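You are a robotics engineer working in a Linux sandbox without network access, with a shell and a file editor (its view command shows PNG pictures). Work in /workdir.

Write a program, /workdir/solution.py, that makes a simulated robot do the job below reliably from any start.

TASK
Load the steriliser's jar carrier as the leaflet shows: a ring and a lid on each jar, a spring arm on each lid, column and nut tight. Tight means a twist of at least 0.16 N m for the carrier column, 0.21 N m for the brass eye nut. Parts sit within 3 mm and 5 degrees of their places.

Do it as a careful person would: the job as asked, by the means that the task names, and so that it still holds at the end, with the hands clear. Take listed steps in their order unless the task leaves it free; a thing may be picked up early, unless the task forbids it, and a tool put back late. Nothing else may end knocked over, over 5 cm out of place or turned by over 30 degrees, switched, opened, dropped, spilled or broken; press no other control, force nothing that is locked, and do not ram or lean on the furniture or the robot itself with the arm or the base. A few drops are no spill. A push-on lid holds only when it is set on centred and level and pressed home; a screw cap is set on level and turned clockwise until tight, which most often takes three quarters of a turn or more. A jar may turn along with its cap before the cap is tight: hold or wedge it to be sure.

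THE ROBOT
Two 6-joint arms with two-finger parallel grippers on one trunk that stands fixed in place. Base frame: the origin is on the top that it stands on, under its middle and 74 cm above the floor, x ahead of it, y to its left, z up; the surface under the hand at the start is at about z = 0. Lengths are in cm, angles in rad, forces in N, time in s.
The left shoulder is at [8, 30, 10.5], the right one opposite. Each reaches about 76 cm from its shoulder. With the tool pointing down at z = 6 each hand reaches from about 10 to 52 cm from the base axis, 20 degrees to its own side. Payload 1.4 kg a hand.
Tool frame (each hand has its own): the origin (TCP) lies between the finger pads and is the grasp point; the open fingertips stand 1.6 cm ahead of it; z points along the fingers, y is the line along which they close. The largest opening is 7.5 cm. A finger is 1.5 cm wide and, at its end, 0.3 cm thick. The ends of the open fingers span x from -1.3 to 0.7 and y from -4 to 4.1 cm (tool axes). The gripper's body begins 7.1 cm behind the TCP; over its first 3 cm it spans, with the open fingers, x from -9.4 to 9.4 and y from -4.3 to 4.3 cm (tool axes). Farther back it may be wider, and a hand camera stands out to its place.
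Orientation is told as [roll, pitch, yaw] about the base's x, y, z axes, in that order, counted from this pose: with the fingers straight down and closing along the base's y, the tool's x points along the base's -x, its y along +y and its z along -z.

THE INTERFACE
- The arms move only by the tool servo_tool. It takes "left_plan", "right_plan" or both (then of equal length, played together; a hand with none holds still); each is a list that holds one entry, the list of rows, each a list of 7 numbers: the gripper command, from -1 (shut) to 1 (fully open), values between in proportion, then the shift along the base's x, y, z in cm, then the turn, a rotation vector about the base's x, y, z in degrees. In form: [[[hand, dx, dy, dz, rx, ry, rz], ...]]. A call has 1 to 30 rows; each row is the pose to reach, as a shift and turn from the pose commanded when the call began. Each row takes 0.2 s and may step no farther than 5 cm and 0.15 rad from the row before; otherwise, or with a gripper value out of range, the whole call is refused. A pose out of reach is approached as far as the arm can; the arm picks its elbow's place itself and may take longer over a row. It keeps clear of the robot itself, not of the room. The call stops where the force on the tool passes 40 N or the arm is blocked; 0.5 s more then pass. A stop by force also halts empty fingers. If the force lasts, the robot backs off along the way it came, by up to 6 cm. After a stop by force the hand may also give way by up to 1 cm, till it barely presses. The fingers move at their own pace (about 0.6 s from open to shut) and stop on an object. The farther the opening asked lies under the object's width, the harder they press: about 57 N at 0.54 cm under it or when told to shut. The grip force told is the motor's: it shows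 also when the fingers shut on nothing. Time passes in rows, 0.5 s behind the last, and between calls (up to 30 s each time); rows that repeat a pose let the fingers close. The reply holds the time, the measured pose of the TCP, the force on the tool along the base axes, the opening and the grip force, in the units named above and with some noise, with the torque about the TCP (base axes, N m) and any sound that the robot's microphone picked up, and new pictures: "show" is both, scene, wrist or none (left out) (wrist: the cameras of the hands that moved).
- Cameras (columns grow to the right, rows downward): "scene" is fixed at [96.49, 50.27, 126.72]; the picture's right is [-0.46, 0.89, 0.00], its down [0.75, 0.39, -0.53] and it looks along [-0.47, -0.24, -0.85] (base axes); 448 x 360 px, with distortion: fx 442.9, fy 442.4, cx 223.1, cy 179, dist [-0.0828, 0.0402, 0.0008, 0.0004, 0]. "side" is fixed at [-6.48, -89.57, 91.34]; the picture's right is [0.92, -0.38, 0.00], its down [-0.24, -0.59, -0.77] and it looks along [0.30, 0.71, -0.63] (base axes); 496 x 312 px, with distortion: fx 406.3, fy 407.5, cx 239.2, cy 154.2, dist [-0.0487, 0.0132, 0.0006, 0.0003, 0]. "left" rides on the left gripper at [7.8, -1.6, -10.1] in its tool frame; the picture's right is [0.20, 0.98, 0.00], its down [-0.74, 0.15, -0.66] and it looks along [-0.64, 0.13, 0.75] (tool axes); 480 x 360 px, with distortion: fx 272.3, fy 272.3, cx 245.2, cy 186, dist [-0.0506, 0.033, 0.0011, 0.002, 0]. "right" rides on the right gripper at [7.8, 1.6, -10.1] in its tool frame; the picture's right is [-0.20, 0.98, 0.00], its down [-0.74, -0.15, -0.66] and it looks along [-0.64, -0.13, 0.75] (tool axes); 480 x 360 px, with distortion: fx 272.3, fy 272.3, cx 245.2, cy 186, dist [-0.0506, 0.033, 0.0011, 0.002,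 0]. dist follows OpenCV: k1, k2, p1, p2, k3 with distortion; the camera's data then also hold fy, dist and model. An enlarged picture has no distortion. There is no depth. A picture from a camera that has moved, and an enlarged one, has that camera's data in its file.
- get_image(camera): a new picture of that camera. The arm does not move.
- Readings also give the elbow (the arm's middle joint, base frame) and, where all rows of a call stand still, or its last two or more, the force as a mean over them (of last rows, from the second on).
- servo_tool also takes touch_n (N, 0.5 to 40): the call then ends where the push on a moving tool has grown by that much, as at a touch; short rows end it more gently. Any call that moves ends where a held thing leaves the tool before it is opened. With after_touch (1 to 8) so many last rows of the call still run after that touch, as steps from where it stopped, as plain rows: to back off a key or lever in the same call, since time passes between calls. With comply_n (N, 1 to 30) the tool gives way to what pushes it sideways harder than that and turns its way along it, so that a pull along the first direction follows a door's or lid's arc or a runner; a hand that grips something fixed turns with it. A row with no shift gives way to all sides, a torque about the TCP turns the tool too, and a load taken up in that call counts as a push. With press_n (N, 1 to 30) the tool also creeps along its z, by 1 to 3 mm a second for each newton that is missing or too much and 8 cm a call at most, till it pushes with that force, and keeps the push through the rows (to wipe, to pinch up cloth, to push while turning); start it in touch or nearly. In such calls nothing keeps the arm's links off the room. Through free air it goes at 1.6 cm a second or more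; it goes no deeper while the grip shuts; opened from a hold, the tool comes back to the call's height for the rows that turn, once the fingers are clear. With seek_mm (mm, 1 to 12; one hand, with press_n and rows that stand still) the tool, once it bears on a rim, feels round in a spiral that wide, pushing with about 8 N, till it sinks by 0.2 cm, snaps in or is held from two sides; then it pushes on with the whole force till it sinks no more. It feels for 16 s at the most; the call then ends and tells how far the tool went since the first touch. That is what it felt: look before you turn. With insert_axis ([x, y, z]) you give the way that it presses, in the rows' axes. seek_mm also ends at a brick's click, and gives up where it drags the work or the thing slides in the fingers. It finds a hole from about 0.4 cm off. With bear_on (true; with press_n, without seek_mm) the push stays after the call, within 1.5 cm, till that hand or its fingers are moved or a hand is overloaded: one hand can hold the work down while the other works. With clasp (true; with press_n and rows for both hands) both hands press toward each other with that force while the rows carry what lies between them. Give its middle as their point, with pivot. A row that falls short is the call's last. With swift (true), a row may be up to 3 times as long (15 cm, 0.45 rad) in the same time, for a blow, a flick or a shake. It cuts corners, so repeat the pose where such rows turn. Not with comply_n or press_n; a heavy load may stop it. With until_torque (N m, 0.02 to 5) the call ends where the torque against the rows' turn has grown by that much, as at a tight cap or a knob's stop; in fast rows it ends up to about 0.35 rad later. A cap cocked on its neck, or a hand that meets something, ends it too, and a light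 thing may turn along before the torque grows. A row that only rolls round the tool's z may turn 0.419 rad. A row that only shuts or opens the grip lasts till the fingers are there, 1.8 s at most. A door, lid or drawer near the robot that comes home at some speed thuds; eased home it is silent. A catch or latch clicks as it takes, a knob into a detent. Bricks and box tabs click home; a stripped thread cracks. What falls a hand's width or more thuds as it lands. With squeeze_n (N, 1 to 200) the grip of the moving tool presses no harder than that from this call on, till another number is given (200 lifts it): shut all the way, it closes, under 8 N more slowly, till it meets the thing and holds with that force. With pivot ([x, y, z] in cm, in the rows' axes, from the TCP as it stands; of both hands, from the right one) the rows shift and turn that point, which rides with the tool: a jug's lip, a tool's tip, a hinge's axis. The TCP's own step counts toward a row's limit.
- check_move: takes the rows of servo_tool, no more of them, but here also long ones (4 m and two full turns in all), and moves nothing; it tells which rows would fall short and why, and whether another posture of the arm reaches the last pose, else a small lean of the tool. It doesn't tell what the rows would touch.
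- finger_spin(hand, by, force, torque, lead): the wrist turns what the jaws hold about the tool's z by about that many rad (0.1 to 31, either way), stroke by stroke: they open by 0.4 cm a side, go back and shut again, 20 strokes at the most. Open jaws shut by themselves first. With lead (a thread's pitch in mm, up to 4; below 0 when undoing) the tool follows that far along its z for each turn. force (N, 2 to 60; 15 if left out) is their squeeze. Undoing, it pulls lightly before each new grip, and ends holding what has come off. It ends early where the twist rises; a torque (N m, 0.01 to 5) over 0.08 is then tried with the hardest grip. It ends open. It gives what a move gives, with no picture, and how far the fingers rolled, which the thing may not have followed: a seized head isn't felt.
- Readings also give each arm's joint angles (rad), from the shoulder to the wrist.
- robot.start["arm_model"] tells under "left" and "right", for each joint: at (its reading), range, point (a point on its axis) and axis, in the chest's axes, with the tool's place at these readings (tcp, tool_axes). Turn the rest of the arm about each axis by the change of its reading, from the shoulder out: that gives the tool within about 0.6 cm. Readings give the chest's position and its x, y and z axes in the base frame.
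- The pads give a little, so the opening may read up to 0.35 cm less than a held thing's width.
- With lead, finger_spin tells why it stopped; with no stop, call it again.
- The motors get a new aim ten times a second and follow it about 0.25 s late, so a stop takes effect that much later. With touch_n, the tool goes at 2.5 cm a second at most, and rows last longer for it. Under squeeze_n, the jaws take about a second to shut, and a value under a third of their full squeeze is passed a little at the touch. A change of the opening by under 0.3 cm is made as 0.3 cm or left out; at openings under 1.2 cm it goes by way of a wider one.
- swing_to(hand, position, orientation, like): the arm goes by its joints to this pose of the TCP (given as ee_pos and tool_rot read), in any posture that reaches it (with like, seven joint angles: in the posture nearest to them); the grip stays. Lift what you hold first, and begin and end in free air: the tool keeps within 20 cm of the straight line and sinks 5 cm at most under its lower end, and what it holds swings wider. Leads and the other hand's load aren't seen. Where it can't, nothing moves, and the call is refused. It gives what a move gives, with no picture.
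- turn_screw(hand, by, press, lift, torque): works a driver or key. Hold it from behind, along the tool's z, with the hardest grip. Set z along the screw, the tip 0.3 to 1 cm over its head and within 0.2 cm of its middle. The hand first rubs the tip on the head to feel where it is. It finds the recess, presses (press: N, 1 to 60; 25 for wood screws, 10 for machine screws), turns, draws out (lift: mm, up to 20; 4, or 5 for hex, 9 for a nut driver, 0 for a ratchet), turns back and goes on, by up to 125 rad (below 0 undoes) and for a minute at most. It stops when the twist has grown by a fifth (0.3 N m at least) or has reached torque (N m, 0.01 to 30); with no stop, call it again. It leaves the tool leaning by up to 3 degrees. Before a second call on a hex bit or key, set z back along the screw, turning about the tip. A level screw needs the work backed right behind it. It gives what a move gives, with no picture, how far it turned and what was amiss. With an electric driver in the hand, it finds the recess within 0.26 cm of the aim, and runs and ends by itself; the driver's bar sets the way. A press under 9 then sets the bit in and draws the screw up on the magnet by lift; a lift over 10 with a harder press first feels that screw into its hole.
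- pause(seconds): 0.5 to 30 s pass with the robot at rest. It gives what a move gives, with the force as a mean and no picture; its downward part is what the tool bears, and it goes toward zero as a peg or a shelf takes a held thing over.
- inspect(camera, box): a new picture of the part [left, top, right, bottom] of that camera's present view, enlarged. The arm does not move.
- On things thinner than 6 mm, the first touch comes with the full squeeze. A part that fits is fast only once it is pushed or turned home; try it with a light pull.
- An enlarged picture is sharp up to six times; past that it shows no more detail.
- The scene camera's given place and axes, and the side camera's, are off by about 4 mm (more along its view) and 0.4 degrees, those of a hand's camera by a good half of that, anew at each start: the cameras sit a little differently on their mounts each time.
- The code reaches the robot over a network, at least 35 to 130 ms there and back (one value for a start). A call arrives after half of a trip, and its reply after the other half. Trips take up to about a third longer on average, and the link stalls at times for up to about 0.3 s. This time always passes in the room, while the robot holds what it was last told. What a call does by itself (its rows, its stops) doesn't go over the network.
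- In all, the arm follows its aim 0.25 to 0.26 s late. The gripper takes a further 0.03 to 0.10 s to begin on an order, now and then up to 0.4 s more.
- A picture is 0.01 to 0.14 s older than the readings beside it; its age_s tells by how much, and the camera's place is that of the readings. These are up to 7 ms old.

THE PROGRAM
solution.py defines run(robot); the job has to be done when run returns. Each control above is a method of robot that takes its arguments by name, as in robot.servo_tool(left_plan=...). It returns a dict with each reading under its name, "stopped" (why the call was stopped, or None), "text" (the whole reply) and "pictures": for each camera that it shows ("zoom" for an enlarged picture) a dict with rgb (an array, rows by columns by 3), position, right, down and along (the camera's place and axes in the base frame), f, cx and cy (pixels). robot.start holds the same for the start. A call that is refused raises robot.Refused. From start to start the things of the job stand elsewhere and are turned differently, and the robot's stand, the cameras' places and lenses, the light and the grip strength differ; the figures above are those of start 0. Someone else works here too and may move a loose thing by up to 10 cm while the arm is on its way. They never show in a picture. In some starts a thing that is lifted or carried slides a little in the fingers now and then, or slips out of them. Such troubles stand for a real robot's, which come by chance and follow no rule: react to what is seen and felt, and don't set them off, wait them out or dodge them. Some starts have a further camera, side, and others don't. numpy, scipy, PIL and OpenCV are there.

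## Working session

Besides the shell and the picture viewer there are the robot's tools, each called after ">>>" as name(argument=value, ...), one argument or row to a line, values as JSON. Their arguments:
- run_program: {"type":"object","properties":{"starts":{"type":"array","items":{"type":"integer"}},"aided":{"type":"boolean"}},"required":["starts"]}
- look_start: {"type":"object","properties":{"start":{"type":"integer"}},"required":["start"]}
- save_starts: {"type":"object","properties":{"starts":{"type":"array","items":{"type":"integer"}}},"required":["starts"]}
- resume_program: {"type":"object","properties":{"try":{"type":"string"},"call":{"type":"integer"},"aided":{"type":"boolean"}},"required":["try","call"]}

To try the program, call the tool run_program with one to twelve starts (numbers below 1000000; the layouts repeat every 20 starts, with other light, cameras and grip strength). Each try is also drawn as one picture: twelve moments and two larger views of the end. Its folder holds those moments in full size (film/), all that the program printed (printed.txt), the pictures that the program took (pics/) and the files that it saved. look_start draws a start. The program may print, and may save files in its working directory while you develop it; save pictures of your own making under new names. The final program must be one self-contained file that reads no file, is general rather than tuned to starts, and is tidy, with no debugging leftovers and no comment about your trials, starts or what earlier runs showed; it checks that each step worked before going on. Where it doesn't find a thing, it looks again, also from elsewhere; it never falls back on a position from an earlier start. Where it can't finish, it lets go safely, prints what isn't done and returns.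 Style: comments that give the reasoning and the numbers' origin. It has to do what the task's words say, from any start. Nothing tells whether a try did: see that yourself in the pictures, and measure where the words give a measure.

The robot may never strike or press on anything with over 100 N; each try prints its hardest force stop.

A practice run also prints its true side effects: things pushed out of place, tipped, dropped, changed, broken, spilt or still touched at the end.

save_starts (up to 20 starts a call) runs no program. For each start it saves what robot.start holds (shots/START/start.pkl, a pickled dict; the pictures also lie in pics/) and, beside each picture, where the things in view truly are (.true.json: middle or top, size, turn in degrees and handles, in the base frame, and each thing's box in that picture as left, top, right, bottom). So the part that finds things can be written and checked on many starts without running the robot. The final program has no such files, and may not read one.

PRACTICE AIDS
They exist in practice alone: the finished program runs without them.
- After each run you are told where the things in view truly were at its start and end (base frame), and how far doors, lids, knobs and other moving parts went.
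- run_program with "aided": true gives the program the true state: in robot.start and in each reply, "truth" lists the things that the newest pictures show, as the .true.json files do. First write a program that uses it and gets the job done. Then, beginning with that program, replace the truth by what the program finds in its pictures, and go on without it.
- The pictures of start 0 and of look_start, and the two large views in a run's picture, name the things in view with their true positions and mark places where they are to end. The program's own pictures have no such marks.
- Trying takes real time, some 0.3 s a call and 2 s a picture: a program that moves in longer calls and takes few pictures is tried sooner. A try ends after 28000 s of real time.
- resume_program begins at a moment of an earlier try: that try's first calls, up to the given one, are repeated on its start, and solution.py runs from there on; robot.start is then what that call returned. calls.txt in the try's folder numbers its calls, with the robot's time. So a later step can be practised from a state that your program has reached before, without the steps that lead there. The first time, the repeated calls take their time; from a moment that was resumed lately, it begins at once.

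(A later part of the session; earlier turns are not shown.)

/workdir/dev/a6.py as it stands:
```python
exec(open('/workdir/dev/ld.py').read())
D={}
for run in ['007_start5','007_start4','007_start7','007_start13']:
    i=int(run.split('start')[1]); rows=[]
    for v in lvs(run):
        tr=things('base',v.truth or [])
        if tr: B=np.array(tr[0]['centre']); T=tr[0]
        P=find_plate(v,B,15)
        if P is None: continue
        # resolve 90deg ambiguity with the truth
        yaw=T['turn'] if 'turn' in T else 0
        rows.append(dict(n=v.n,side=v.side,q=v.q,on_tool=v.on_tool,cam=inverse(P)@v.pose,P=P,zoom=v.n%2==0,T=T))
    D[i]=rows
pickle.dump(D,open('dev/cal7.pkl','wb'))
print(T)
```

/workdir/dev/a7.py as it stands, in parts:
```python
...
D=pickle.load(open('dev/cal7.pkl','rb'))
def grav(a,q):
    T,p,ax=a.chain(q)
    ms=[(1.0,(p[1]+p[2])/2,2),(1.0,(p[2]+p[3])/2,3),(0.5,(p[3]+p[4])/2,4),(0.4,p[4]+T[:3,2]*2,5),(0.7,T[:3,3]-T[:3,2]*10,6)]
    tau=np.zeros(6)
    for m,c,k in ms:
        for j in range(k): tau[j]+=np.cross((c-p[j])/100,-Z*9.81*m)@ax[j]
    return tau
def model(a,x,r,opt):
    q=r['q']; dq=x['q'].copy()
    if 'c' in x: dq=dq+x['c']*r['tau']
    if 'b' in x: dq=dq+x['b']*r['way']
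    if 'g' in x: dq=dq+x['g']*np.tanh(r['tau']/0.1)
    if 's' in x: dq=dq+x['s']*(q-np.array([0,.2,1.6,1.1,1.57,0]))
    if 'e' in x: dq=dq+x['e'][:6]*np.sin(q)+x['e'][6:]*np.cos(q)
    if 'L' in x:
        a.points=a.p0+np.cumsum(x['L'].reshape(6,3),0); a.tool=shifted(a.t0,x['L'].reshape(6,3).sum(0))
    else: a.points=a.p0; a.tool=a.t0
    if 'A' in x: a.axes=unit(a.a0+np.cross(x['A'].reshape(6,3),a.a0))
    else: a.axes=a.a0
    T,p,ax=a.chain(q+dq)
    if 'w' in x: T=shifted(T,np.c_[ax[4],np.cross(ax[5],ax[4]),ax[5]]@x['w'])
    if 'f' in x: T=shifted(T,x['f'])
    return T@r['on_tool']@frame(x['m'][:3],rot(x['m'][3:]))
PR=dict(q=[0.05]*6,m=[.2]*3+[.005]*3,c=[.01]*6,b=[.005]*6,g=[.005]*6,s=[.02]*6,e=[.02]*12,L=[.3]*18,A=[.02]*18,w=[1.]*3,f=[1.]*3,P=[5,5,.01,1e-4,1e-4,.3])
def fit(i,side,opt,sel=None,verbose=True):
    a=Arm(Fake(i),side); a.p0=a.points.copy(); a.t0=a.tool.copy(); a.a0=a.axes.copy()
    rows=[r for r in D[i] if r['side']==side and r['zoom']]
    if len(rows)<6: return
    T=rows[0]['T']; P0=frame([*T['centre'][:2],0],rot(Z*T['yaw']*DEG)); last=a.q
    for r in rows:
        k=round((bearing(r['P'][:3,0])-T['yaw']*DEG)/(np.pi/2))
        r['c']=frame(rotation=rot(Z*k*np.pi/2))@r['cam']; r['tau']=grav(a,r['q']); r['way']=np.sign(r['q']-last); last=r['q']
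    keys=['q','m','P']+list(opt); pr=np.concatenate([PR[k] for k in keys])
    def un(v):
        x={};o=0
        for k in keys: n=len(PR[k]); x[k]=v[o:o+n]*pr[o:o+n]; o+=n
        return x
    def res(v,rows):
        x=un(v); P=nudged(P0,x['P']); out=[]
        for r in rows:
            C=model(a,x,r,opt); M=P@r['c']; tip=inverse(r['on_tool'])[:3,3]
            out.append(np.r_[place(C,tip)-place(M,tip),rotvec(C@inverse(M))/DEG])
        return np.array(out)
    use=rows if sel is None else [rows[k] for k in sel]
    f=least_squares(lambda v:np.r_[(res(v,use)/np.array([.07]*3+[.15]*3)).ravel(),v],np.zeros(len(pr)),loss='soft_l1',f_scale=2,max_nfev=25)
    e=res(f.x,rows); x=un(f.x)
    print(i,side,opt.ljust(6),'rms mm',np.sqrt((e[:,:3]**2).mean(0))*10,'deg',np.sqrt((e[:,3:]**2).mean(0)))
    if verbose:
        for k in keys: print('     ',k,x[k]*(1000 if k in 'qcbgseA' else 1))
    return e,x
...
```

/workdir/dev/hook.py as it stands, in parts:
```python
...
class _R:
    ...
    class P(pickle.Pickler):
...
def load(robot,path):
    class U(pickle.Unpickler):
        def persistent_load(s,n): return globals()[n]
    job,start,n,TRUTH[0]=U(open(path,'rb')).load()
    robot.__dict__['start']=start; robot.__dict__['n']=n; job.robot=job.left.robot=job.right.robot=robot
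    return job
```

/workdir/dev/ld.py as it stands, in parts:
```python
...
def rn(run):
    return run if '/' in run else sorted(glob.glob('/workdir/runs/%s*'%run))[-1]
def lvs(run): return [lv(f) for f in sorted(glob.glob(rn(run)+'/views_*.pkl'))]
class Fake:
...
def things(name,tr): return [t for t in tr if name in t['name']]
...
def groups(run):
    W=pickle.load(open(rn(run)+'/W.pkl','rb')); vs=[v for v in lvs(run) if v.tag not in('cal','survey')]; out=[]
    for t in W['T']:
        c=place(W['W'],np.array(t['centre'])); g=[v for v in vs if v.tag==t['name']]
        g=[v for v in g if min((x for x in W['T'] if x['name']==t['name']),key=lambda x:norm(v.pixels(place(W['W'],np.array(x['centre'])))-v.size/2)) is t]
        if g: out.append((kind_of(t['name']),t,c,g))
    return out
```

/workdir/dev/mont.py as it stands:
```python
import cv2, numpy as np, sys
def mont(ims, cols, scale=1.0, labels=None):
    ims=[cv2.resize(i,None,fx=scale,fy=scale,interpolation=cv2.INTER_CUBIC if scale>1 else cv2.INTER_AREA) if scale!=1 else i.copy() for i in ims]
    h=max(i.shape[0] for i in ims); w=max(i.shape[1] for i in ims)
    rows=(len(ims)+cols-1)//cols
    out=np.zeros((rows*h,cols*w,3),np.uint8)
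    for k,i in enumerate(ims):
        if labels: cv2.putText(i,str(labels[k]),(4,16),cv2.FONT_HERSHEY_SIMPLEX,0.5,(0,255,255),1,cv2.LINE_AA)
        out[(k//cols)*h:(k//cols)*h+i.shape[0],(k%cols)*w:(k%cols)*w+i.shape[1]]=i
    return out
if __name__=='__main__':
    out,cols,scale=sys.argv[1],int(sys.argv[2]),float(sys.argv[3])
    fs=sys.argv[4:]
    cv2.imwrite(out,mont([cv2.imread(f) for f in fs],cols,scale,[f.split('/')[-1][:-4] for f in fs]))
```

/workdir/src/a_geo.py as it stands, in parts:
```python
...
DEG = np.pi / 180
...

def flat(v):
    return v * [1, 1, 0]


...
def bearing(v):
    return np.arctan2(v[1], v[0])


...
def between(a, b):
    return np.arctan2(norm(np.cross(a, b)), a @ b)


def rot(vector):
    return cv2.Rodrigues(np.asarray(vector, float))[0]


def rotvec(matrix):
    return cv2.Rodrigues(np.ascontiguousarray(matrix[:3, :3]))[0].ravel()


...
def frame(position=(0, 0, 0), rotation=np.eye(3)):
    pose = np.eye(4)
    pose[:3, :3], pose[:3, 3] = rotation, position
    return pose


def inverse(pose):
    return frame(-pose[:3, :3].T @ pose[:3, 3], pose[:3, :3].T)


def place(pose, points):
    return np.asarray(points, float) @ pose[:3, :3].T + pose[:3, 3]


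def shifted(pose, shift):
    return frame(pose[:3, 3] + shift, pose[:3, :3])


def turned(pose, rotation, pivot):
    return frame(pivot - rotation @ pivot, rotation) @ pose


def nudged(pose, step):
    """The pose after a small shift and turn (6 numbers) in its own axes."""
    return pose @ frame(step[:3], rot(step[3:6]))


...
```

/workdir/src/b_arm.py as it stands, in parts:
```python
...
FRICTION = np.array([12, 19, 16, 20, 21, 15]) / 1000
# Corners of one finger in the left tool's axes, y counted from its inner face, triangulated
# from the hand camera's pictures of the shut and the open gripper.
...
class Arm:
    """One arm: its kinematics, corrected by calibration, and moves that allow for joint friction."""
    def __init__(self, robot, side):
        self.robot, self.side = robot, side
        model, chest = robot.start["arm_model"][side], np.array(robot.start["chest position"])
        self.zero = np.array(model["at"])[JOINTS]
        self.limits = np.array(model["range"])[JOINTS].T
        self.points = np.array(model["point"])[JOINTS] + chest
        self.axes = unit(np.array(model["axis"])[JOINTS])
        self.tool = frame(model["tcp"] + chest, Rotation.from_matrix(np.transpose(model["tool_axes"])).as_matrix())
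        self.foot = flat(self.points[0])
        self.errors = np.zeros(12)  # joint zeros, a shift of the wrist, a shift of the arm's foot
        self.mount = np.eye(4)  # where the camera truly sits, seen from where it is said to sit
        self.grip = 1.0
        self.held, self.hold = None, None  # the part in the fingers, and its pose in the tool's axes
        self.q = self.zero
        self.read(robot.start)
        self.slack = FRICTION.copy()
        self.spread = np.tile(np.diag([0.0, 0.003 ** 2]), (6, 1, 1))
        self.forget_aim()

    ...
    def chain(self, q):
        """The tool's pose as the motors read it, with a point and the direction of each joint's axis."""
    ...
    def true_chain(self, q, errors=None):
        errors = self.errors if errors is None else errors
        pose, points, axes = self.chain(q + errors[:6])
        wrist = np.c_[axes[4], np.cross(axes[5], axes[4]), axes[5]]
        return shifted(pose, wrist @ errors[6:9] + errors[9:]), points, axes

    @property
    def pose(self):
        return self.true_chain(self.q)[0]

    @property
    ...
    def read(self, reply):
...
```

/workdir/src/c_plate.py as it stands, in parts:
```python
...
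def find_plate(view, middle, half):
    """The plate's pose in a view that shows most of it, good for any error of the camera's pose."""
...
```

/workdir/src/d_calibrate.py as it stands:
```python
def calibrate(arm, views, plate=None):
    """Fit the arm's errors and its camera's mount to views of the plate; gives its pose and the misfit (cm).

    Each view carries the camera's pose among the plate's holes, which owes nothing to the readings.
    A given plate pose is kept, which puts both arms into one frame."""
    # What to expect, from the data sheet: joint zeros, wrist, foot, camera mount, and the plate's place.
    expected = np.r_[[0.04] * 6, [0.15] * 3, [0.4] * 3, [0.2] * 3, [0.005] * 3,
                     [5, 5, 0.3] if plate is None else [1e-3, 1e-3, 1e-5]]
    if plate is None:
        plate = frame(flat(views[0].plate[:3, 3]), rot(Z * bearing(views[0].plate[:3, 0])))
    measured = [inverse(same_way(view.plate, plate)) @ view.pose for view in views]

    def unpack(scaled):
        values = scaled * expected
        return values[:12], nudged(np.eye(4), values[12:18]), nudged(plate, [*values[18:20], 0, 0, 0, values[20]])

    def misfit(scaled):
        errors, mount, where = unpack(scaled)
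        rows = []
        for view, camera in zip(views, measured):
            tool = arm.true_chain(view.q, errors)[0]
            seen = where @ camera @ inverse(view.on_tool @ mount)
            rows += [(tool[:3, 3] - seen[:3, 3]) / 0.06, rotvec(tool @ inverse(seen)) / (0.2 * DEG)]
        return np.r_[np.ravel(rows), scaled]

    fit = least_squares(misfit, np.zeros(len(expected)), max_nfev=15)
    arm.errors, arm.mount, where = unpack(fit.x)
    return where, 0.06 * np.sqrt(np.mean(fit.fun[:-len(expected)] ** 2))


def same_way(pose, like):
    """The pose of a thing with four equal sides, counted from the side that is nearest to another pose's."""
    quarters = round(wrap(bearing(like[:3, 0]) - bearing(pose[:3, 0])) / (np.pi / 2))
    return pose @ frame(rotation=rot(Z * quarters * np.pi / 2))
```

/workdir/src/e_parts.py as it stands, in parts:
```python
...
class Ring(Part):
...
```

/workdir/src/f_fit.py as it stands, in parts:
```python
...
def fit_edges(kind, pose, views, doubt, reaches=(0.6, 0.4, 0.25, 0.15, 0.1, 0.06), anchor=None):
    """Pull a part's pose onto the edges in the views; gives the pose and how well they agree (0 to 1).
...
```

View /workdir/v/m.png

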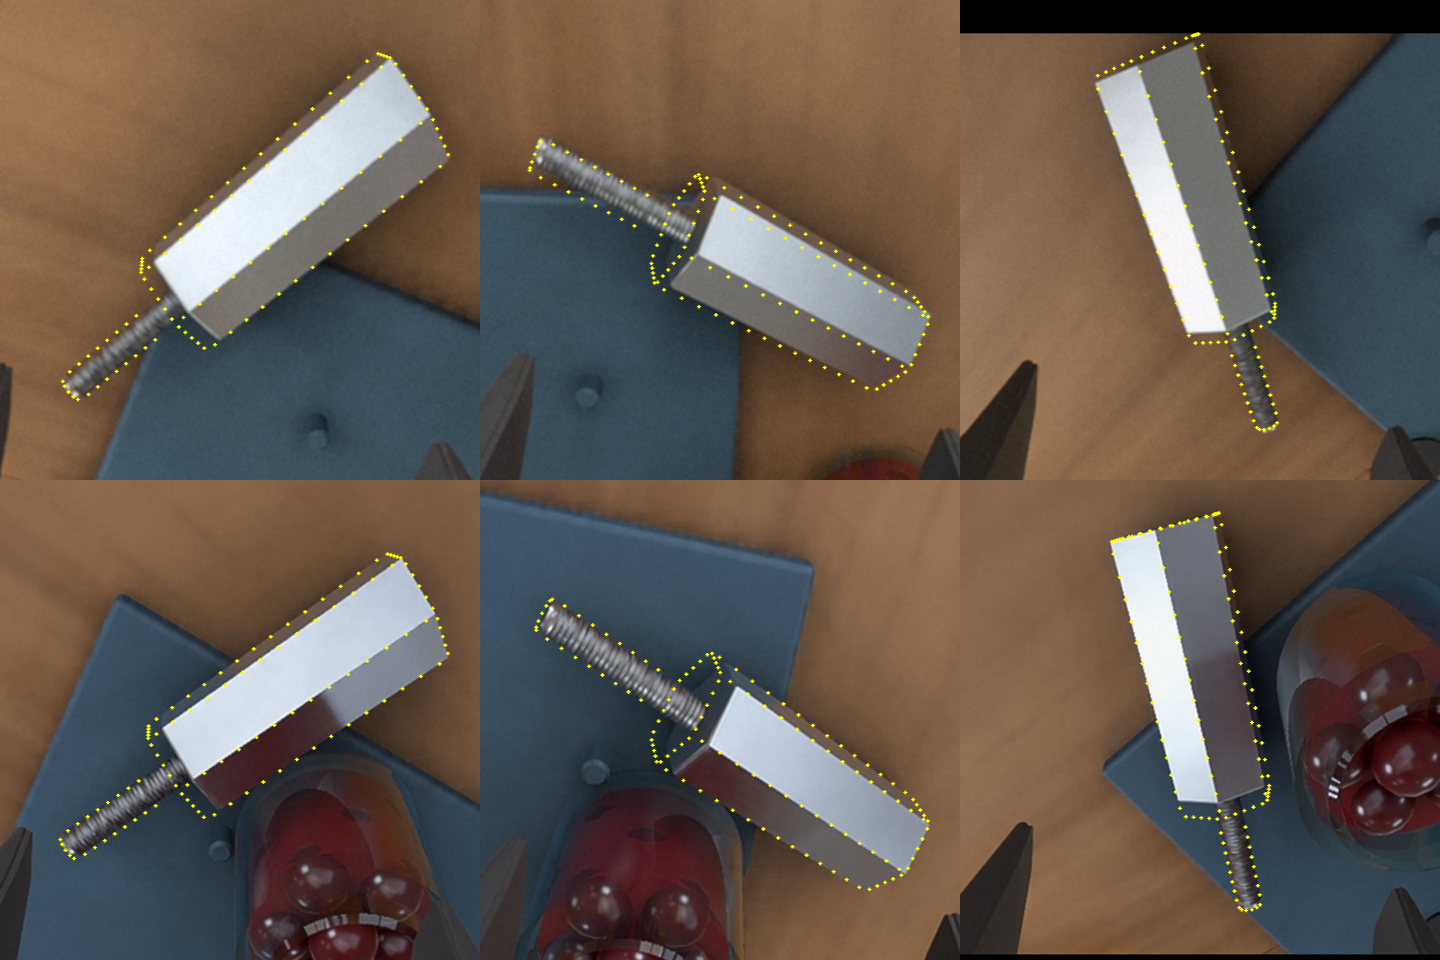

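```bash
cd /workdir && for k in Jar Ring Lid Spring Nut; do OMP_NUM_THREADS=1 python3 dev/a10.py $k 6 | cut -c1-90; cp v/m.png v/m_$k.png; done; python3 dev/mont.py v/m.png 2 0.65 v/m_Jar.png v/m_Lid.png v/m_Spring.png v/m_Nut.png
```

```text
008_start12 29 score 0.41 d [-0.27  0.31 -0.2 ] tilt 3.0 0 az -46 -91.0 y [0.   1.   0.04]
008_start12 31 score 0.41 d [-0.24  0.2   0.14] tilt 1.7 0 az -44 -173.0 y [0.   1.   0.02
008_start12 33 score 0.48 d [-0.47  0.35  0.15] tilt 2.3 0 az -74 -91.0 y [0.   1.   0.04]
008_start12 35 score 0.32 d [ 0.22  0.75 -0.47] tilt 17.4 18 az 91 -99.0 y [-0.    0.95 -0
009_start22 29 score 0.52 d [-0.3   0.14  0.22] tilt 1.6 0 az -70 -85.0 y [0.   1.   0.03]
009_start22 35 score 0.48 d [-0.18  0.02  0.07] tilt 0.9 0 az -33 98.0 y [0.   1.   0.01] 
009_start22 31 score 0.50 d [-0.25  0.26  0.43] tilt 1.5 0 az -85 -85.0 y [0.   1.   0.03]
009_start22 33 score 0.40 d [-0.06  0.32  0.23] tilt 15.3 13 az -0 126.0 y [-0.01  1.    0
009_start16 29 score 0.10 d [-0.47 -0.03 -0.16] tilt 4.7 10 az -158 22.0 y [-0.    1.    0
009_start16 38 score 0.51 d [ 0.05  0.22 -0.16] tilt 13.7 16 az -167 -20.0 y [0.   1.   0.
009_start16 34 score 0.49 d [-0.08  0.4   0.05] tilt 3.2 0 az -87 90.0 y [0.   1.   0.06] 
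009_start16 36 score 0.42 d [0.02 0.36 0.24] tilt 2.7 0 az -144 -51.0 y [-0.    1.    0.03
008_start12 62 score 0.85 d [-0.22  0.02 -0.12] tilt 1.9 0 az -107 -90.0 y [-0.    1.    0
008_start12 58 score 0.86 d [-0.2  -0.06 -0.06] tilt 0.6 0 az -40 -90.0 y [0.   1.   0.01]
008_start12 50 score 0.87 d [-0.22 -0.18 -0.18] tilt 0.7 0 az 124 -90.0 y [ 0.    1.   -0.
008_start12 60 score 0.84 d [-0.2  -0.07 -0.36] tilt 2.2 0 az -117 -90.0 y [-0.    1.    0
009_start22 62 score 0.82 d [-0.18 -0.1   0.03] tilt 1.8 0 az -62 -90.0 y [0.   1.   0.03]
009_start22 58 score 0.89 d [-0.18 -0.01 -0.1 ] tilt 1.1 0 az -61 -90.0 y [0.   1.   0.02]
009_start22 50 score 0.88 d [-0.17  0.01 -0.18] tilt 1.0 0 az -115 -90.0 y [-0.    1.    0
009_start22 60 score 0.85 d [-0.31  0.01 -0.24] tilt 1.5 0 az 160 -90.0 y [ 0.    1.   -0.
009_start16 62 score 0.65 d [-0.29  0.1  -0.24] tilt 6.5 0 az 174 -91.0 y [ 0.    1.   -0.
009_start16 60 score 0.76 d [-0.26  0.1  -0.22] tilt 3.8 0 az -120 -91.0 y [-0.    1.    0
009_start16 52 score 0.70 d [-0.49  0.16 -0.33] tilt 5.4 0 az 159 -91.0 y [ 0.    1.   -0.
009_start16 58 score 0.74 d [-0.14  0.11 -0.23] tilt 3.5 0 az -110 -91.0 y [-0.    1.    0
008_start12 54 score 0.19 d [-0.1  -0.13  0.35] tilt 18.7 0 az -142 -90.0 y [-0.02  0.98  
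008_start12 48 score 0.36 d [-0.21 -0.2  -0.29] tilt 3.6 0 az -23 -139.0 y [0.   1.   0.02
008_start12 56 score 0.21 d [ 0.14 -0.02 -0.06] tilt 9.6 0 az 153 79.0 y [ 0.01  1.   -0.0
008_start12 52 score 0.24 d [-0.18 -0.31  0.05] tilt 17.8 0 az 130 127.0 y [ 0.03  0.97 -0
009_start22 54 score 0.27 d [-0.2  -0.03 -0.36] tilt 4.4 0 az 145 -90.0 y [ 0.    1.   -0.
009_start22 45 score 0.39 d [-0.14 -0.04 -0.31] tilt 11.6 12 az -83 70.0 y [0.02 0.98 0.2 
009_start22 56 score 0.19 d [-0.05 -0.15  0.18] tilt 10.4 0 az -174 -90.0 y [-0.    1.    
009_start22 52 score 0.19 d [-0.3   0.04  0.18] tilt 18.3 0 az 149 -90.0 y [ 0.02  0.99 -0
009_start16 54 score 0.33 d [-0.16  0.18 -0.37] tilt 1.1 0 az -3 -91.0 y [0. 1. 0.] 0.0s
009_start16 48 score 0.35 d [-0.23  0.18 -0.47] tilt 1.1 0 az 9 174.0 y [ 0.  1. -0.] 0.0s
009_start16 56 score 0.31 d [-0.11  0.09 -0.36] tilt 1.5 0 az -156 -91.0 y [-0.    1.    0
009_start16 50 score 0.22 d [-0.21  0.12 -0.21] tilt 14.3 0 az 152 134.0 y [ 0.01  0.99 -0
008_start12 37 score 0.53 d [-0.3   0.43 -0.19] tilt 1.2 0 az -28 -50.0 y [-0.64  0.77  0.
009_start22 40 score 0.57 d [-0.04  0.19 -0.16] tilt 0.2 0 az -115 88.0 y [0.04 1.   0.  ]
009_start16 40 score 0.57 d [-0.01  0.21  0.04] tilt 0.8 0 az -0 93.0 y [-0.04  1.    0.  
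008_start12 45 score 0.47 d [-0.16 -0.28 -0.4 ] tilt 88.8 90 az -136 -46.0 y [-0.09  0.12 
009_start22 47 score 0.42 d [-0.13 -0.08 -0.33] tilt 82.5 90 az 170 -106.0 y [ 0.12 -0.09 
009_start16 45 score 0.40 d [-0.25  0.14 -0.53] tilt 106.1 113 az -30 -130.0 y [-0.13 -0.6
```

View /workdir/v/m.png

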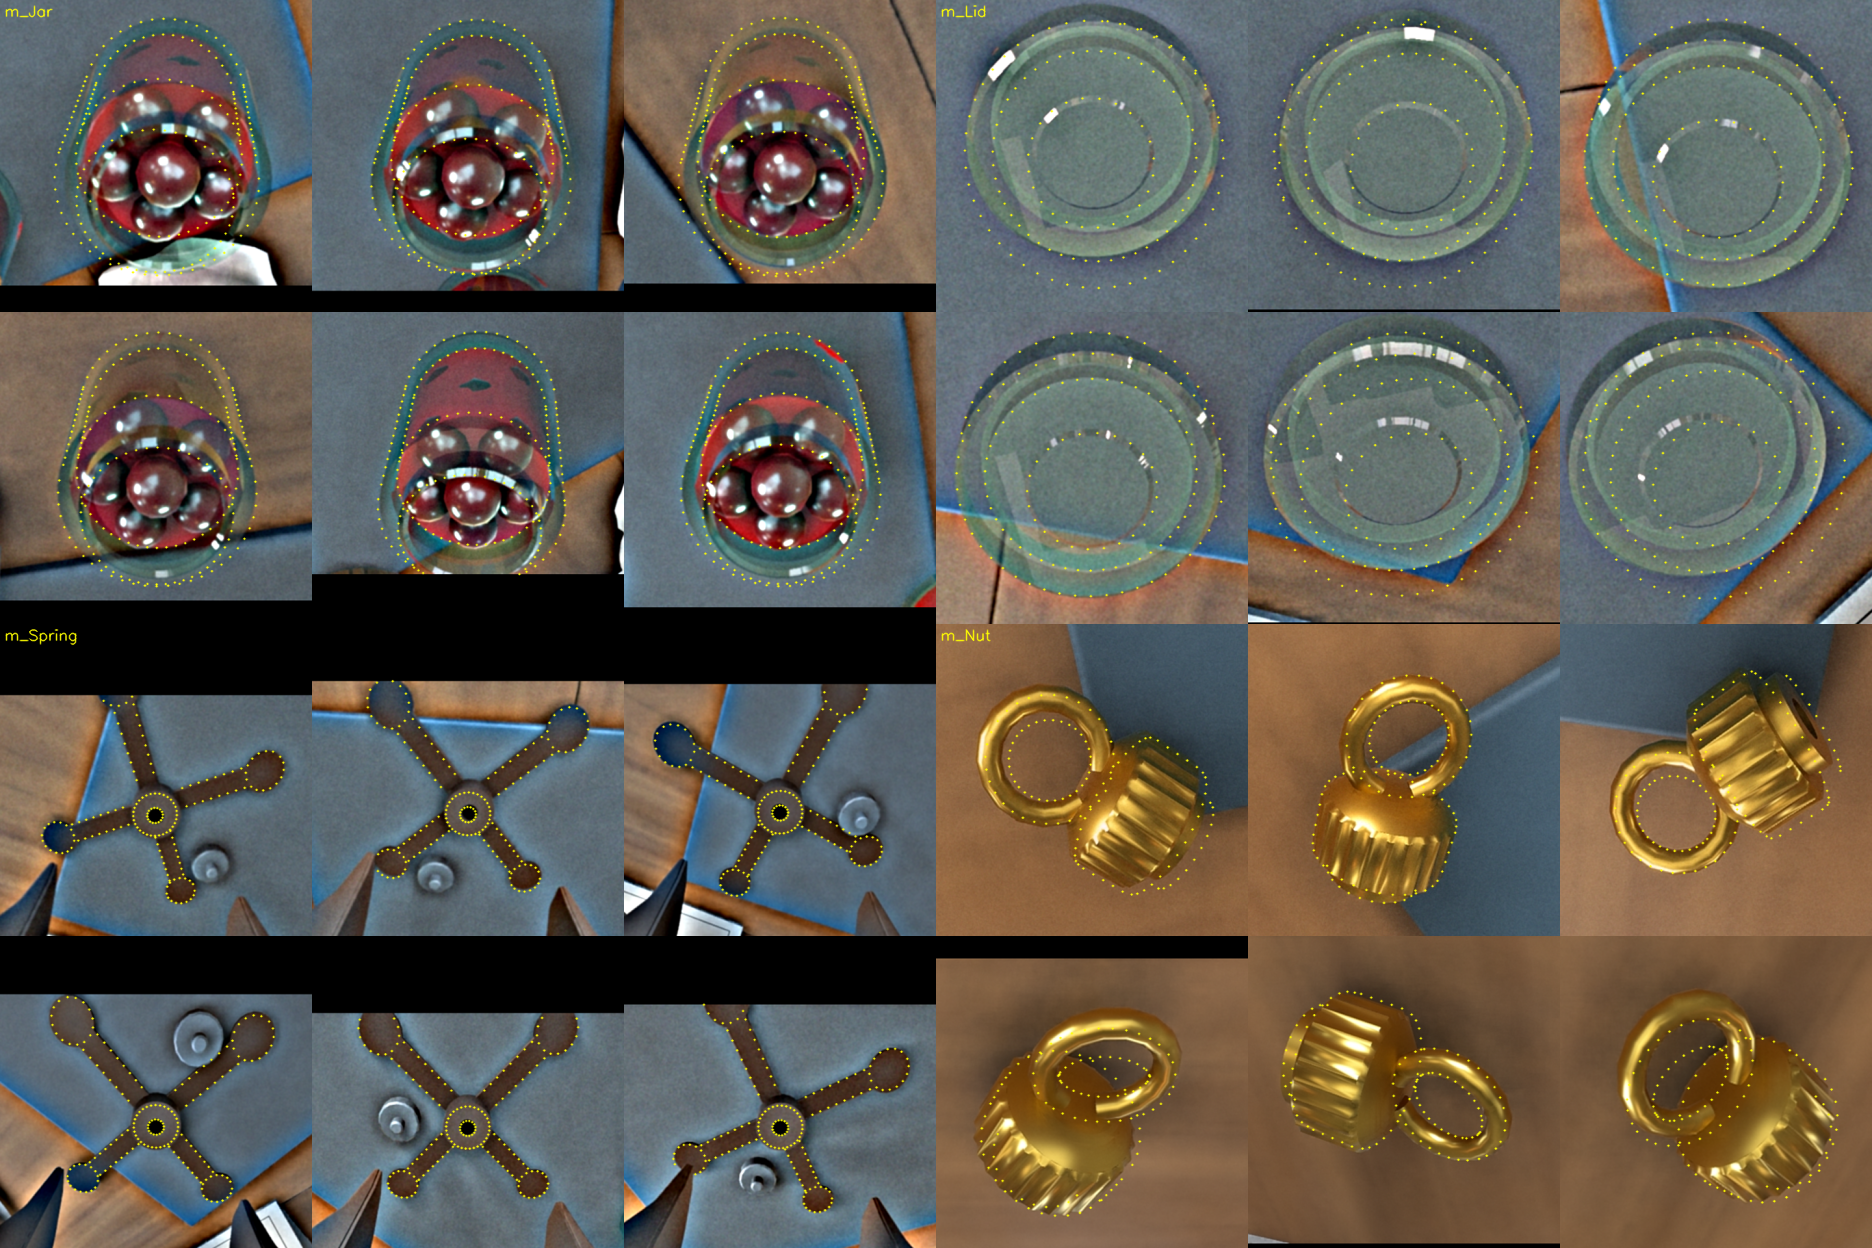

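```bash
cd /workdir && python3 dev/a6.py >/dev/null && python3 - <<'EOF'
s=open('/workdir/dev/a7.py').read()
s=s.replace("    return T@r['on_tool']","    if 't' in x: T=turned(T,rot(np.r_[x['t'],0]),a.foot+Z*6)\n    if 'k' in x: m=np.cross(flat(p[3]+p[2]/2+T[:3,3]/2-2*a.foot)/100,-Z*9.81*1.5); T=turned(T,rot(m*np.r_[x['k'],0]),a.foot+Z*6)\n    return T@r['on_tool']")
s=s.replace("PR=dict(","PR=dict(t=[.03]*2,k=[.01]*2,").replace("'qcbgseA'","'qcbgseAtk'")
open('/workdir/dev/a7.py','w').write(s)
EOF
cat > dev/a8.py <<'EOF'
exec(open('/workdir/dev/a7.py').read().split("if __name__")[0])
for i in D:
  for side in ('left','right'):
    for opt in ['t','k','tc','twfc']:
        r=fit(i,side,opt,verbose=False)
        if r: x=r[1]; print('        ',{k:(x[k]*(1000 if k in 'tkc' else 1)).round(2).tolist() for k in opt}, x['m'][:3])
EOF
time OMP_NUM_THREADS=1 python3 dev/a8.py
```

```text
5 left t      rms mm [0.38 0.42 0.29] deg [0.08 0.14 0.1 ]
         {'t': [3.52, 5.42]} [ 0.12 -0.17 -0.18]
5 left k      rms mm [0.58 0.51 0.24] deg [0.09 0.11 0.1 ]
         {'k': [-2.61, -0.69]} [ 0.11 -0.21 -0.14]
5 left tc     rms mm [0.28 0.36 0.25] deg [0.07 0.09 0.1 ]
         {'t': [2.34, 2.71], 'c': [0.0, -0.34, 0.68, 6.78, 7.4, -6.32]} [ 0.12 -0.25 -0.1 ]
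5 left twfc   rms mm [0.29 0.35 0.25] deg [0.07 0.08 0.1 ]
         {'t': [1.98, 3.28], 'w': [0.05, -0.01, -0.11], 'f': [-0.06, 0.02, -0.13], 'c': [0.0, -0.54, 0.67, 5.37, 5.92, -5.75]} [ 0.12 -0.2  -0.16]
4 left t      rms mm [0.52 0.42 0.25] deg [0.11 0.13 0.11]
         {'t': [-2.03, -8.76]} [ 0.13 -0.02  0.17]
4 left k      rms mm [0.64 0.46 0.31] deg [0.14 0.11 0.11]
         {'k': [0.77, -1.04]} [ 0.14 -0.08  0.26]
4 left tc     rms mm [0.29 0.35 0.2 ] deg [0.08 0.07 0.1 ]
         {'t': [-2.17, -12.26], 'c': [0.0, 0.09, -0.12, 10.12, 7.84, 0.12]} [ 0.14 -0.1   0.23]
4 left twfc   rms mm [0.28 0.35 0.2 ] deg [0.08 0.07 0.1 ]
         {'t': [-1.65, -11.76], 'w': [-0.09, 0.02, -0.24], 'f': [-0.01, -0.01, -0.12], 'c': [-0.0, -0.16, 0.21, 8.35, 6.6, 0.89]} [0.13 0.06 0.06]
4 right t      rms mm [1.27 0.68 0.35] deg [0.06 0.06 0.2 ]
         {'t': [-19.5, -7.46]} [ 0.23  0.26 -0.37]
4 right k      rms mm [1.34 0.65 0.39] deg [0.07 0.06 0.21]
         {'k': [0.35, -1.62]} [ 0.24  0.25 -0.38]
4 right tc     rms mm [1.27 0.64 0.35] deg [0.07 0.06 0.19]
         {'t': [-11.67, -10.81], 'c': [0.0, 0.04, -0.42, 6.65, 9.44, 0.9]} [ 0.22  0.21 -0.32]
4 right twfc   rms mm [1.18 0.68 0.24] deg [0.08 0.06 0.19]
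         {'t': [-15.93, -11.74], 'w': [-0.78, -0.08, 0.05], 'f': [0.03, -0.05, 0.26], 'c': [-0.0, -0.09, 3.58, 1.2, 6.14, 1.25]} [ 0.17 -0.01 -0.  ]
7 left t      rms mm [0.52 0.49 0.23] deg [0.08 0.16 0.1 ]
         {'t': [4.74, -3.92]} [ 0.13  0.07 -0.25]
7 left k      rms mm [0.73 0.49 0.24] deg [0.1  0.12 0.1 ]
         {'k': [0.7, -1.07]} [ 0.12 -0.01 -0.17]
7 left tc     rms mm [0.27 0.32 0.22] deg [0.09 0.09 0.1 ]
         {'t': [1.41, -7.85], 'c': [0.0, 0.22, 3.36, 8.84, 13.59, -1.67]} [ 0.12 -0.06 -0.15]
7 left twfc   rms mm [0.28 0.29 0.22] deg [0.09 0.09 0.1 ]
         {'t': [1.89, -6.84], 'w': [-0.04, 0.0, 0.12], 'f': [-0.04, 0.0, -0.22], 'c': [-0.0, -0.21, 2.47, 6.53, 10.52, -0.75]} [ 0.12 -0.1  -0.1 ]
7 right t      rms mm [0.65 0.2  0.22] deg [0.06 0.05 0.08]
         {'t': [-14.85, -18.54]} [-0.   -0.09 -0.43]
7 right k      rms mm [0.87 0.33 0.35] deg [0.06 0.08 0.08]
         {'k': [-0.62, -3.53]} [ 0.03 -0.09 -0.48]
7 right tc     rms mm [0.64 0.17 0.2 ] deg [0.04 0.04 0.08]
         {'t': [-11.12, -21.16], 'c': [-0.0, 0.42, 1.45, 3.53, 4.83, 2.46]} [-0.   -0.11 -0.41]
7 right twfc   rms mm [0.64 0.16 0.21] deg [0.03 0.04 0.08]
         {'t': [-11.68, -19.34], 'w': [-0.06, 0.06, -0.17], 'f': [0.0, 0.0, 0.14], 'c': [0.0, 0.27, 1.61, 3.05, 4.07, 2.42]} [-0.01 -0.27 -0.23]
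13 left t      rms mm [0.91 0.66 0.26] deg [0.12 0.15 0.12]
         {'t': [6.96, -3.36]} [ 0.04 -0.1  -0.18]
13 left k      rms mm [1.06 0.7  0.31] deg [0.15 0.12 0.13]
         {'k': [0.76, -0.73]} [ 0.03 -0.15 -0.14]
13 left tc     rms mm [0.42 0.49 0.23] deg [0.08 0.07 0.12]
         {'t': [3.52, -10.39], 'c': [-0.0, 0.63, 0.17, 15.28, 17.93, -9.2]} [ 0.04 -0.19 -0.14]
13 left twfc   rms mm [0.34 0.46 0.22] deg [0.08 0.07 0.12]
         {'t': [5.21, -8.25], 'w': [-0.08, 0.02, 0.03], 'f': [0.03, -0.0, -0.37], 'c': [-0.0, 0.09, 0.06, 10.73, 11.68, -6.75]} [ 0.04 -0.17 -0.15]
13 right t      rms mm [0.9  0.53 0.31] deg [0.03 0.04 0.13]
         {'t': [-14.29, -0.09]} [-0.21  0.24 -0.12]
13 right k      rms mm [0.87 0.5  0.2 ] deg [0.06 0.08 0.13]
         {'k': [0.5, -0.75]} [-0.22  0.24 -0.12]
13 right tc     rms mm [0.88 0.51 0.28] deg [0.03 0.04 0.13]
         {'t': [-10.16, -1.55], 'c': [0.0, 0.33, -1.57, 4.62, 5.36, -1.48]} [-0.21  0.22 -0.1 ]
13 right twfc   rms mm [0.84 0.53 0.27] deg [0.03 0.04 0.14]
         {'t': [-9.84, 2.39], 'w': [-0.13, 0.12, -0.2], 'f': [0.03, -0.01, 0.01], 'c': [-0.0, 0.34, -0.94, 3.04, 3.62, -0.76]} [-0.23  0.07  0.05]
real	0m46.583s
user	0m46.390s
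sys	0m0.060s
```

```bash
cd /workdir && cat > dev/a11.py <<'EOF'
exec(open('/workdir/dev/a7.py').read().split("if __name__")[0])
PR['c']=[1e-5,.001,.002,.01,.01,1e-5]
def jfit(i,own,common):
    A={s:Arm(Fake(i),s) for s in('left','right')}
    for a in A.values(): a.p0=a.points.copy(); a.t0=a.tool.copy(); a.a0=a.axes.copy()
    rows=[r for r in D[i] if r['zoom']]
    T=rows[0]['T']; P0=frame([*T['centre'][:2],0],rot(Z*T['yaw']*DEG))
    for r in rows:
        k=round((bearing(r['P'][:3,0])-T['yaw']*DEG)/(np.pi/2))
        r['c']=frame(rotation=rot(Z*k*np.pi/2))@r['cam']; r['tau']=grav(A[r['side']],r['q'])
    keys=[(s,k) for s in A for k in 'qm'+own]+[('b','P')]
    pr=np.concatenate([PR[k] if k!='P' else [.05,.05,common[0],common[1],common[1],.005] for s,k in keys])
    def un(v):
        x={'left':{},'right':{},'b':{}};o=0
        for s,k in keys: n=len(PR[k]); x[s][k]=v[o:o+n]*pr[o:o+n]; o+=n
        return x
    def res(v):
        x=un(v); p=x['b']['P']; P=turned(shifted(P0,p[:3]),rot(p[3:]),P0[:3,3]); out=[]
        for r in rows:
            C=model(A[r['side']],x[r['side']],r,''); M=P@r['c']; tip=inverse(r['on_tool'])[:3,3]
            out.append(np.r_[place(C,tip)-place(M,tip),rotvec(C@inverse(M))/DEG])
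        return np.array(out)
    f=least_squares(lambda v:np.r_[(res(v)/np.array([.04]*3+[.1]*3)).ravel(),v],np.zeros(len(pr)),loss='soft_l1',f_scale=2,max_nfev=15)
    e=res(f.x); x=un(f.x); print(i,own,common,'cost %.0f'%f.cost,'P',x['b']['P']*[1,1,1,1000,1000,1000])
    for s in A:
        m=np.array([r['side']==s for r in rows]); print('   ',s,np.sqrt((e[m]**2).mean(0))*[10,10,10,1,1,1],{k:(x[s][k]*(1000 if k in 'tkcq' else 1)).round(1 if k in 'tkcq' else 2).tolist() for k in 'q'+own})
for i in (4,7,13):
    jfit(i,'cf',(.01,1e-5)); jfit(i,'cf',(.5,.03)); jfit(i,'cft',(.01,1e-5))
EOF
time OMP_NUM_THREADS=1 python3 dev/a11.py
```

```text
4 cf (0.01, 1e-05) cost 184 P [ 0.    0.   -0.    0.    0.    0.06]
    left [0.43 0.37 0.29 0.13 0.11 0.13] {'q': [10.7, 1.6, 1.7, -10.7, 24.6, 31.5], 'c': [0.0, -0.8, -1.4, 2.9, -12.5, 0.0], 'f': [-0.43, -0.02, -0.3]}
    right [1.42 0.58 1.07 0.09 0.08 0.19] {'q': [-10.9, 22.4, 7.3, 27.4, -5.3, 6.6], 'c': [0.0, 0.5, -2.4, 8.9, 18.0, -0.0], 'f': [0.23, -0.3, 0.31]}
4 cf (0.5, 0.03) cost 124 P [-0.    0.   -0.14  2.33 13.49 -0.58]
    left [0.28 0.34 0.2  0.08 0.07 0.1 ] {'q': [9.6, 6.9, 0.5, -17.5, 27.3, 29.7], 'c': [-0.0, 0.2, 0.1, 10.7, 10.2, 0.0], 'f': [-0.22, -0.1, 0.14]}
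    right [1.29 0.62 0.36 0.09 0.06 0.19] {'q': [-9.4, 29.6, 3.8, 21.3, -14.8, 13.8], 'c': [0.0, -0.1, -0.5, 9.2, 18.5, -0.0], 'f': [0.59, -0.37, 0.41]}
4 cft (0.01, 1e-05) cost 122 P [-0.    0.   -0.    0.    0.   -0.53]
    left [0.28 0.34 0.19 0.08 0.07 0.1 ] {'q': [9.7, 6.6, 0.5, -17.0, 27.1, 29.8], 'c': [-0.0, 0.1, -0.0, 10.1, 8.6, 0.0], 'f': [-0.31, -0.09, -0.07], 't': [-2.2, -12.5]}
    right [1.27 0.64 0.35 0.08 0.06 0.19] {'q': [-9.3, 22.8, 2.0, 23.1, -16.2, 14.3], 'c': [0.0, -0.2, -0.1, 6.6, 10.4, 0.0], 'f': [0.52, -0.38, 0.36], 't': [-11.1, -11.1]}
7 cf (0.01, 1e-05) cost 142 P [ 0.   -0.    0.   -0.    0.    0.82]
    left [0.43 0.31 0.28 0.11 0.11 0.1 ] {'q': [-0.3, 2.8, -38.5, -21.7, -7.7, -26.8], 'c': [0.0, -0.5, 3.1, 4.0, 1.6, 0.0], 'f': [-1.03, 0.06, -0.32]}
    right [0.94 0.51 1.36 0.05 0.05 0.08] {'q': [-3.8, 9.4, 28.2, 1.6, 33.5, -52.9], 'c': [-0.0, -0.7, -1.8, 6.6, 11.4, -0.0], 'f': [-0.49, 0.7, -0.18]}
7 cf (0.5, 0.03) cost 89 P [ 0.   -0.   -0.07  1.04 13.88  0.28]
    left [0.27 0.3  0.21 0.1  0.1  0.11] {'q': [3.3, 6.8, -18.8, -32.5, -10.7, -23.1], 'c': [0.0, 0.5, 1.8, 13.5, 25.5, 0.0], 'f': [-0.73, 0.12, 0.19]}
    right [0.75 0.26 0.58 0.04 0.04 0.07] {'q': [-0.7, 11.6, 13.6, 2.9, 23.1, -45.2], 'c': [0.0, -0.0, -0.4, 7.7, 13.1, -0.0], 'f': [-0.06, 0.44, 0.1]}
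7 cft (0.01, 1e-05) cost 70 P [ 0.   -0.    0.    0.    0.   -0.06]
    left [0.28 0.29 0.21 0.09 0.09 0.1 ] {'q': [3.5, 4.5, -22.9, -28.0, -10.8, -23.3], 'c': [0.0, -0.0, 1.7, 8.6, 13.0, -0.0], 'f': [-0.88, 0.16, -0.17], 't': [1.5, -7.7]}
    right [0.64 0.16 0.2  0.04 0.04 0.08] {'q': [1.6, 9.9, 0.7, 4.2, 15.7, -39.6], 'c': [-0.0, 0.2, 0.9, 5.0, 6.3, -0.0], 'f': [0.08, 0.16, 0.13], 't': [-10.6, -21.2]}
13 cf (0.01, 1e-05) cost 158 P [-0.    0.    0.   -0.    0.   -0.19]
    left [0.47 0.58 0.47 0.13 0.12 0.14] {'q': [-2.5, 4.3, -15.9, 46.9, 1.3, -31.5], 'c': [0.0, -0.3, 0.7, 7.7, 2.1, 0.0], 'f': [0.85, -0.17, -0.45]}
    right [0.86 0.44 0.5  0.05 0.05 0.14] {'q': [-8.3, 5.8, 17.1, 15.8, 3.2, -20.0], 'c': [-0.0, 0.4, -2.2, 8.1, 12.8, -0.0], 'f': [0.38, -0.02, 0.15]}
13 cf (0.5, 0.03) cost 112 P [-0.   -0.   -0.06 -3.89  8.64 -0.28]
    left [0.33 0.47 0.22 0.09 0.07 0.12] {'q': [0.8, 6.6, -10.8, 44.9, -3.9, -27.9], 'c': [-0.0, 0.2, 0.1, 11.5, 13.2, -0.0], 'f': [1.04, 0.02, -0.23]}
    right [0.85 0.5  0.28 0.06 0.06 0.14] {'q': [-6.8, 8.2, 14.2, 13.4, -1.2, -16.7], 'c': [-0.0, 0.4, -0.9, 10.0, 19.4, 0.0], 'f': [0.64, 0.02, 0.45]}
13 cft (0.01, 1e-05) cost 109 P [-0.    0.    0.   -0.    0.   -0.31]
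    left [0.34 0.47 0.22 0.09 0.07 0.12] {'q': [1.0, 6.4, -11.1, 45.3, -4.1, -27.7], 'c': [0.0, 0.1, 0.0, 11.1, 12.3, -0.0], 'f': [0.99, 0.01, -0.37], 't': [4.4, -8.2]}
    right [0.86 0.54 0.29 0.04 0.04 0.13] {'q': [-6.3, -3.2, 14.3, 17.4, -1.7, -15.8], 'c': [-0.0, 0.3, -0.9, 4.3, 6.8, -0.0], 'f': [0.6, -0.06, 0.06], 't': [-9.3, -2.4]}
real	0m36.492s
user	0m36.174s
sys	0m0.092s
```

```bash
cd /workdir && python3 - <<'EOF'
s=open('/workdir/src/b_arm.py').read()
s=s.replace("""        self.errors = np.zeros(12)  # joint zeros, a shift of the wrist, a shift of the arm's foot
""","""        self.errors = USUAL_ERRORS
""")
s=s.replace("""        pose, points, axes = self.chain(q + errors[:6])
        wrist = np.c_[axes[4], np.cross(axes[5], axes[4]), axes[5]]
        return shifted(pose, wrist @ errors[6:9] + errors[9:]), points, axes
""","""        pose, points, axes = self.chain(q + errors[:6])
        sweeps = cross(axes, pose[:3, 3] - points)
        sag = np.r_[0, errors[6:10], 0] * cross(axes, points - place(pose, -10 * Z))[:, 2]
        tilt = np.r_[errors[10:12], 0]
        wrist = np.c_[axes[4], cross(axes[5], axes[4]), axes[5]]
        shift = sag @ sweeps + cross(tilt, pose[:3, 3] - self.foot) + wrist @ errors[12:15] + errors[15:]
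        return frame(pose[:3, 3] + shift, rot(sag @ axes + tilt) @ pose[:3, :3]), points, axes
""")
s=s.replace("np.cross(","cross(")
s=s.replace("""# Corners of one finger""","""# What the readings don't know of: the joints' zeros, how far the middle four sag for each cm of
# the hand's lever, a tilt of the foot, a shift of the wrist and one of the foot. The usual values
# and their spread come from calibrating on many pictures of the plate.
USUAL_ERRORS = np.r_[[0] * 6, 0, 1e-4, 8e-4, 8e-4, [0] * 8]
ERROR_SPREAD = np.r_[0.02, 0.015, 0.02, [0.04] * 3, 5e-5, 1.5e-4, 3e-4, 3e-4, 0.012, 0.012, [0.08] * 3, 0.7, 0.7, 0.25]
# Corners of one finger""")
open('/workdir/src/b_arm.py','w').write(s)
s=open('/workdir/src/a_geo.py').read()
s=s.replace("np.cross(","cross(").replace("def flat(v):","""def cross(a, b):
    return a[..., [1, 2, 0]] * b[..., [2, 0, 1]] - a[..., [2, 0, 1]] * b[..., [1, 2, 0]]


def flat(v):""")
open('/workdir/src/a_geo.py','w').write(s)
s=open('/workdir/src/d_calibrate.py').read()
s=s.replace("""    # What to expect, from the data sheet: joint zeros, wrist, foot, camera mount, and the plate's place.
    expected = np.r_[[0.04] * 6, [0.15] * 3, [0.4] * 3, [0.2] * 3, [0.005] * 3,
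                     [5, 5, 0.3] if plate is None else [1e-3, 1e-3, 1e-5]]
""","""    # The camera's mount is off by 2 mm and a quarter of a degree, says the data sheet.
    expected = np.r_[ERROR_SPREAD, [0.15] * 3, [0.004] * 3, [5, 5, 0.3] if plate is None else [1e-3, 1e-3, 1e-5]]
""")
s=s.replace("""        return values[:12], nudged(np.eye(4), values[12:18]), nudged(plate, [*values[18:20], 0, 0, 0, values[20]])""",
"""        return (USUAL_ERRORS + values[:-9], nudged(np.eye(4), values[-9:-3]),
                nudged(plate, [*values[-3:-1], 0, 0, 0, values[-1]]))""")
s=s.replace("/ 0.06, rotvec(tool @ inverse(seen)) / (0.2 * DEG)]","/ 0.05, rotvec(tool @ inverse(seen)) / (0.12 * DEG)]").replace("0.06 * np.sqrt","0.05 * np.sqrt")
open('/workdir/src/d_calibrate.py','w').write(s)
for f in 'e_parts f_fit g_room'.split():
    s=open('/workdir/src/%s.py'%f).read().replace("np.cross(","cross("); open('/workdir/src/%s.py'%f,'w').write(s)
EOF
cat > dev/recal.py <<'EOF'
exec(open('/workdir/dev/ld.py').read())
import time
for run in sys.argv[1:]:
    i=int(run.split('start')[1]); W=pickle.load(open(rn(run)+'/W.pkl','rb')); vs=lvs(run); plate=None; A={}
    for side in('left','right'):
        a=A[side]=Arm(Fake(i),side); c=[]
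        for v in vs:
            if v.side==side and v.tag=='cal' and v.n>1:
                v.plate=find_plate(v,W['plate'][:3,3],15)
                if v.plate is not None: c.append(v)
        t=time.time(); plate,m=calibrate(a,c,plate); print(run,side,len(c),'%.2f mm %.1fs'%(m*10,time.time()-t),a.errors*np.r_[[1e3]*12,[1]*6],a.mount[:3,3])
    b=things('base',W['T'])[0]; P=frame([*b['centre'][:2],0],rot(Z*b['yaw']*DEG)); W['W']=same_way(plate,P)@inverse(P); W['plate']=plate
    pickle.dump(W,open(rn(run)+'/W.pkl','wb'))
    for v in vs:
        if v.tag=='cal': continue
        d=pickle.load(open(v.file,'rb')); a=A[v.side]; d['tool']=a.true_chain(v.q)[0]; d['pose']=d['tool']@v.on_tool@a.mount; pickle.dump(d,open(v.file,'wb'))
    for kind,t,c,g in groups(run):
        if kind is Ring:
            print('  ring',end=' ')
            for v in g:
                p,s=fit_edges(kind,frame(c-Z*.15),[v],[1,1,1,.3,.3,1e-3]); print(Ring(p).middle-c,'%.1f %.2f'%(between(p[:3,2],Z)/DEG,s),end=' | ')
            print()
EOF
OMP_NUM_THREADS=1 python3 dev/recal.py 008_start12 009_start22 009_start16
```

```text
008_start12 left 12 0.30 mm 0.4s [  0.2   16.72  -4.94  30.66  41.21  30.93   0.01   0.03   0.72   0.68   2.3  -21.03   0.04  -0.02   0.04   0.03  -0.03  -0.25] [-0.23 -0.04 -0.2 ]
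008_start12 right 8 0.29 mm 0.4s [  8.44  18.19   0.86  -8.99 -14.18 -43.56   0.01   0.02   0.4    0.72  -6.08 -18.89   0.01  -0.02  -0.02   0.01  -0.33   0.2 ] [-0.05 -0.03 -0.14]
  ring [ 0.03 -0.05 -0.11] 2.6 0.89 | [ 0.01 -0.07 -0.13] 2.3 0.89 | 
  ring [ 0.15 -0.13 -0.06] 2.6 0.89 | [ 0.09 -0.11 -0.07] 2.3 0.89 | 
  ring [ 0.24 -0.27 -0.02] 2.8 0.88 | [ 0.25 -0.37  0.03] 3.8 0.88 | 
  ring [ 0.02 -0.08 -0.11] 2.1 0.89 | [ 0.05 -0.14 -0.15] 2.6 0.89 | 
009_start22 left 12 0.34 mm 0.6s [  0.04  12.81  -9.55  20.89   5.25   7.06   0.     0.09   0.7    0.83  -0.75 -13.07   0.03   0.     0.07   0.02  -0.01  -0.21] [-0.01 -0.15 -0.46]
009_start22 right 8 0.28 mm 0.6s [  4.24  10.54   9.6  -21.86   3.51 -77.95   0.     0.01   0.39   0.74  -5.58 -19.56   0.03  -0.     0.02  -0.37   0.14   0.02] [-0.1   0.09  0.15]
  ring [ 0.07 -0.17 -0.05] 2.8 0.89 | [ 0.06 -0.16 -0.04] 2.5 0.89 | 
  ring [ 0.1  -0.1  -0.03] 2.2 0.89 | [ 0.07 -0.13 -0.08] 2.6 0.89 | 
  ring [ 0.14 -0.11 -0.01] 2.8 0.89 | [ 0.14 -0.13 -0.05] 2.3 0.89 | 
  ring [-0.03 -0.04 -0.03] 2.3 0.89 | [ 0.01 -0.03  0.01] 3.6 0.88 | 
009_start16 left 12 0.32 mm 0.5s [ -0.33   8.97  -4.42  40.92 -10.14 -39.57  -0.01   0.09   0.82   0.83   2.23 -17.43  -0.01  -0.02   0.03   0.04   0.    -0.42] [-0.19  0.2   0.03]
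009_start16 right 8 0.34 mm 0.6s [-10.83  10.8    0.25   1.31 -27.66 -11.76   0.02  -0.01   0.46   0.66  -9.66 -16.74   0.03   0.02   0.02  -1.04   0.01  -0.22] [-0.11  0.04  0.11]
  ring [ 0.05 -0.07 -0.  ] 2.4 0.88 | [-0.04  0.11  0.  ] 3.6 0.89 | 
  ring [-0.03  0.04 -0.03] 2.9 0.89 | [ 0.13  0.03 -0.04] 2.2 0.90 | 
  ring [-0.11  0.01 -0.02] 2.4 0.89 | [-0.13  0.1  -0.  ] 4.2 0.87 | 
  ring [ 0.05 -0.02  0.04] 1.1 0.88 | [0.12 0.02 0.05] 1.0 0.89 | 
```

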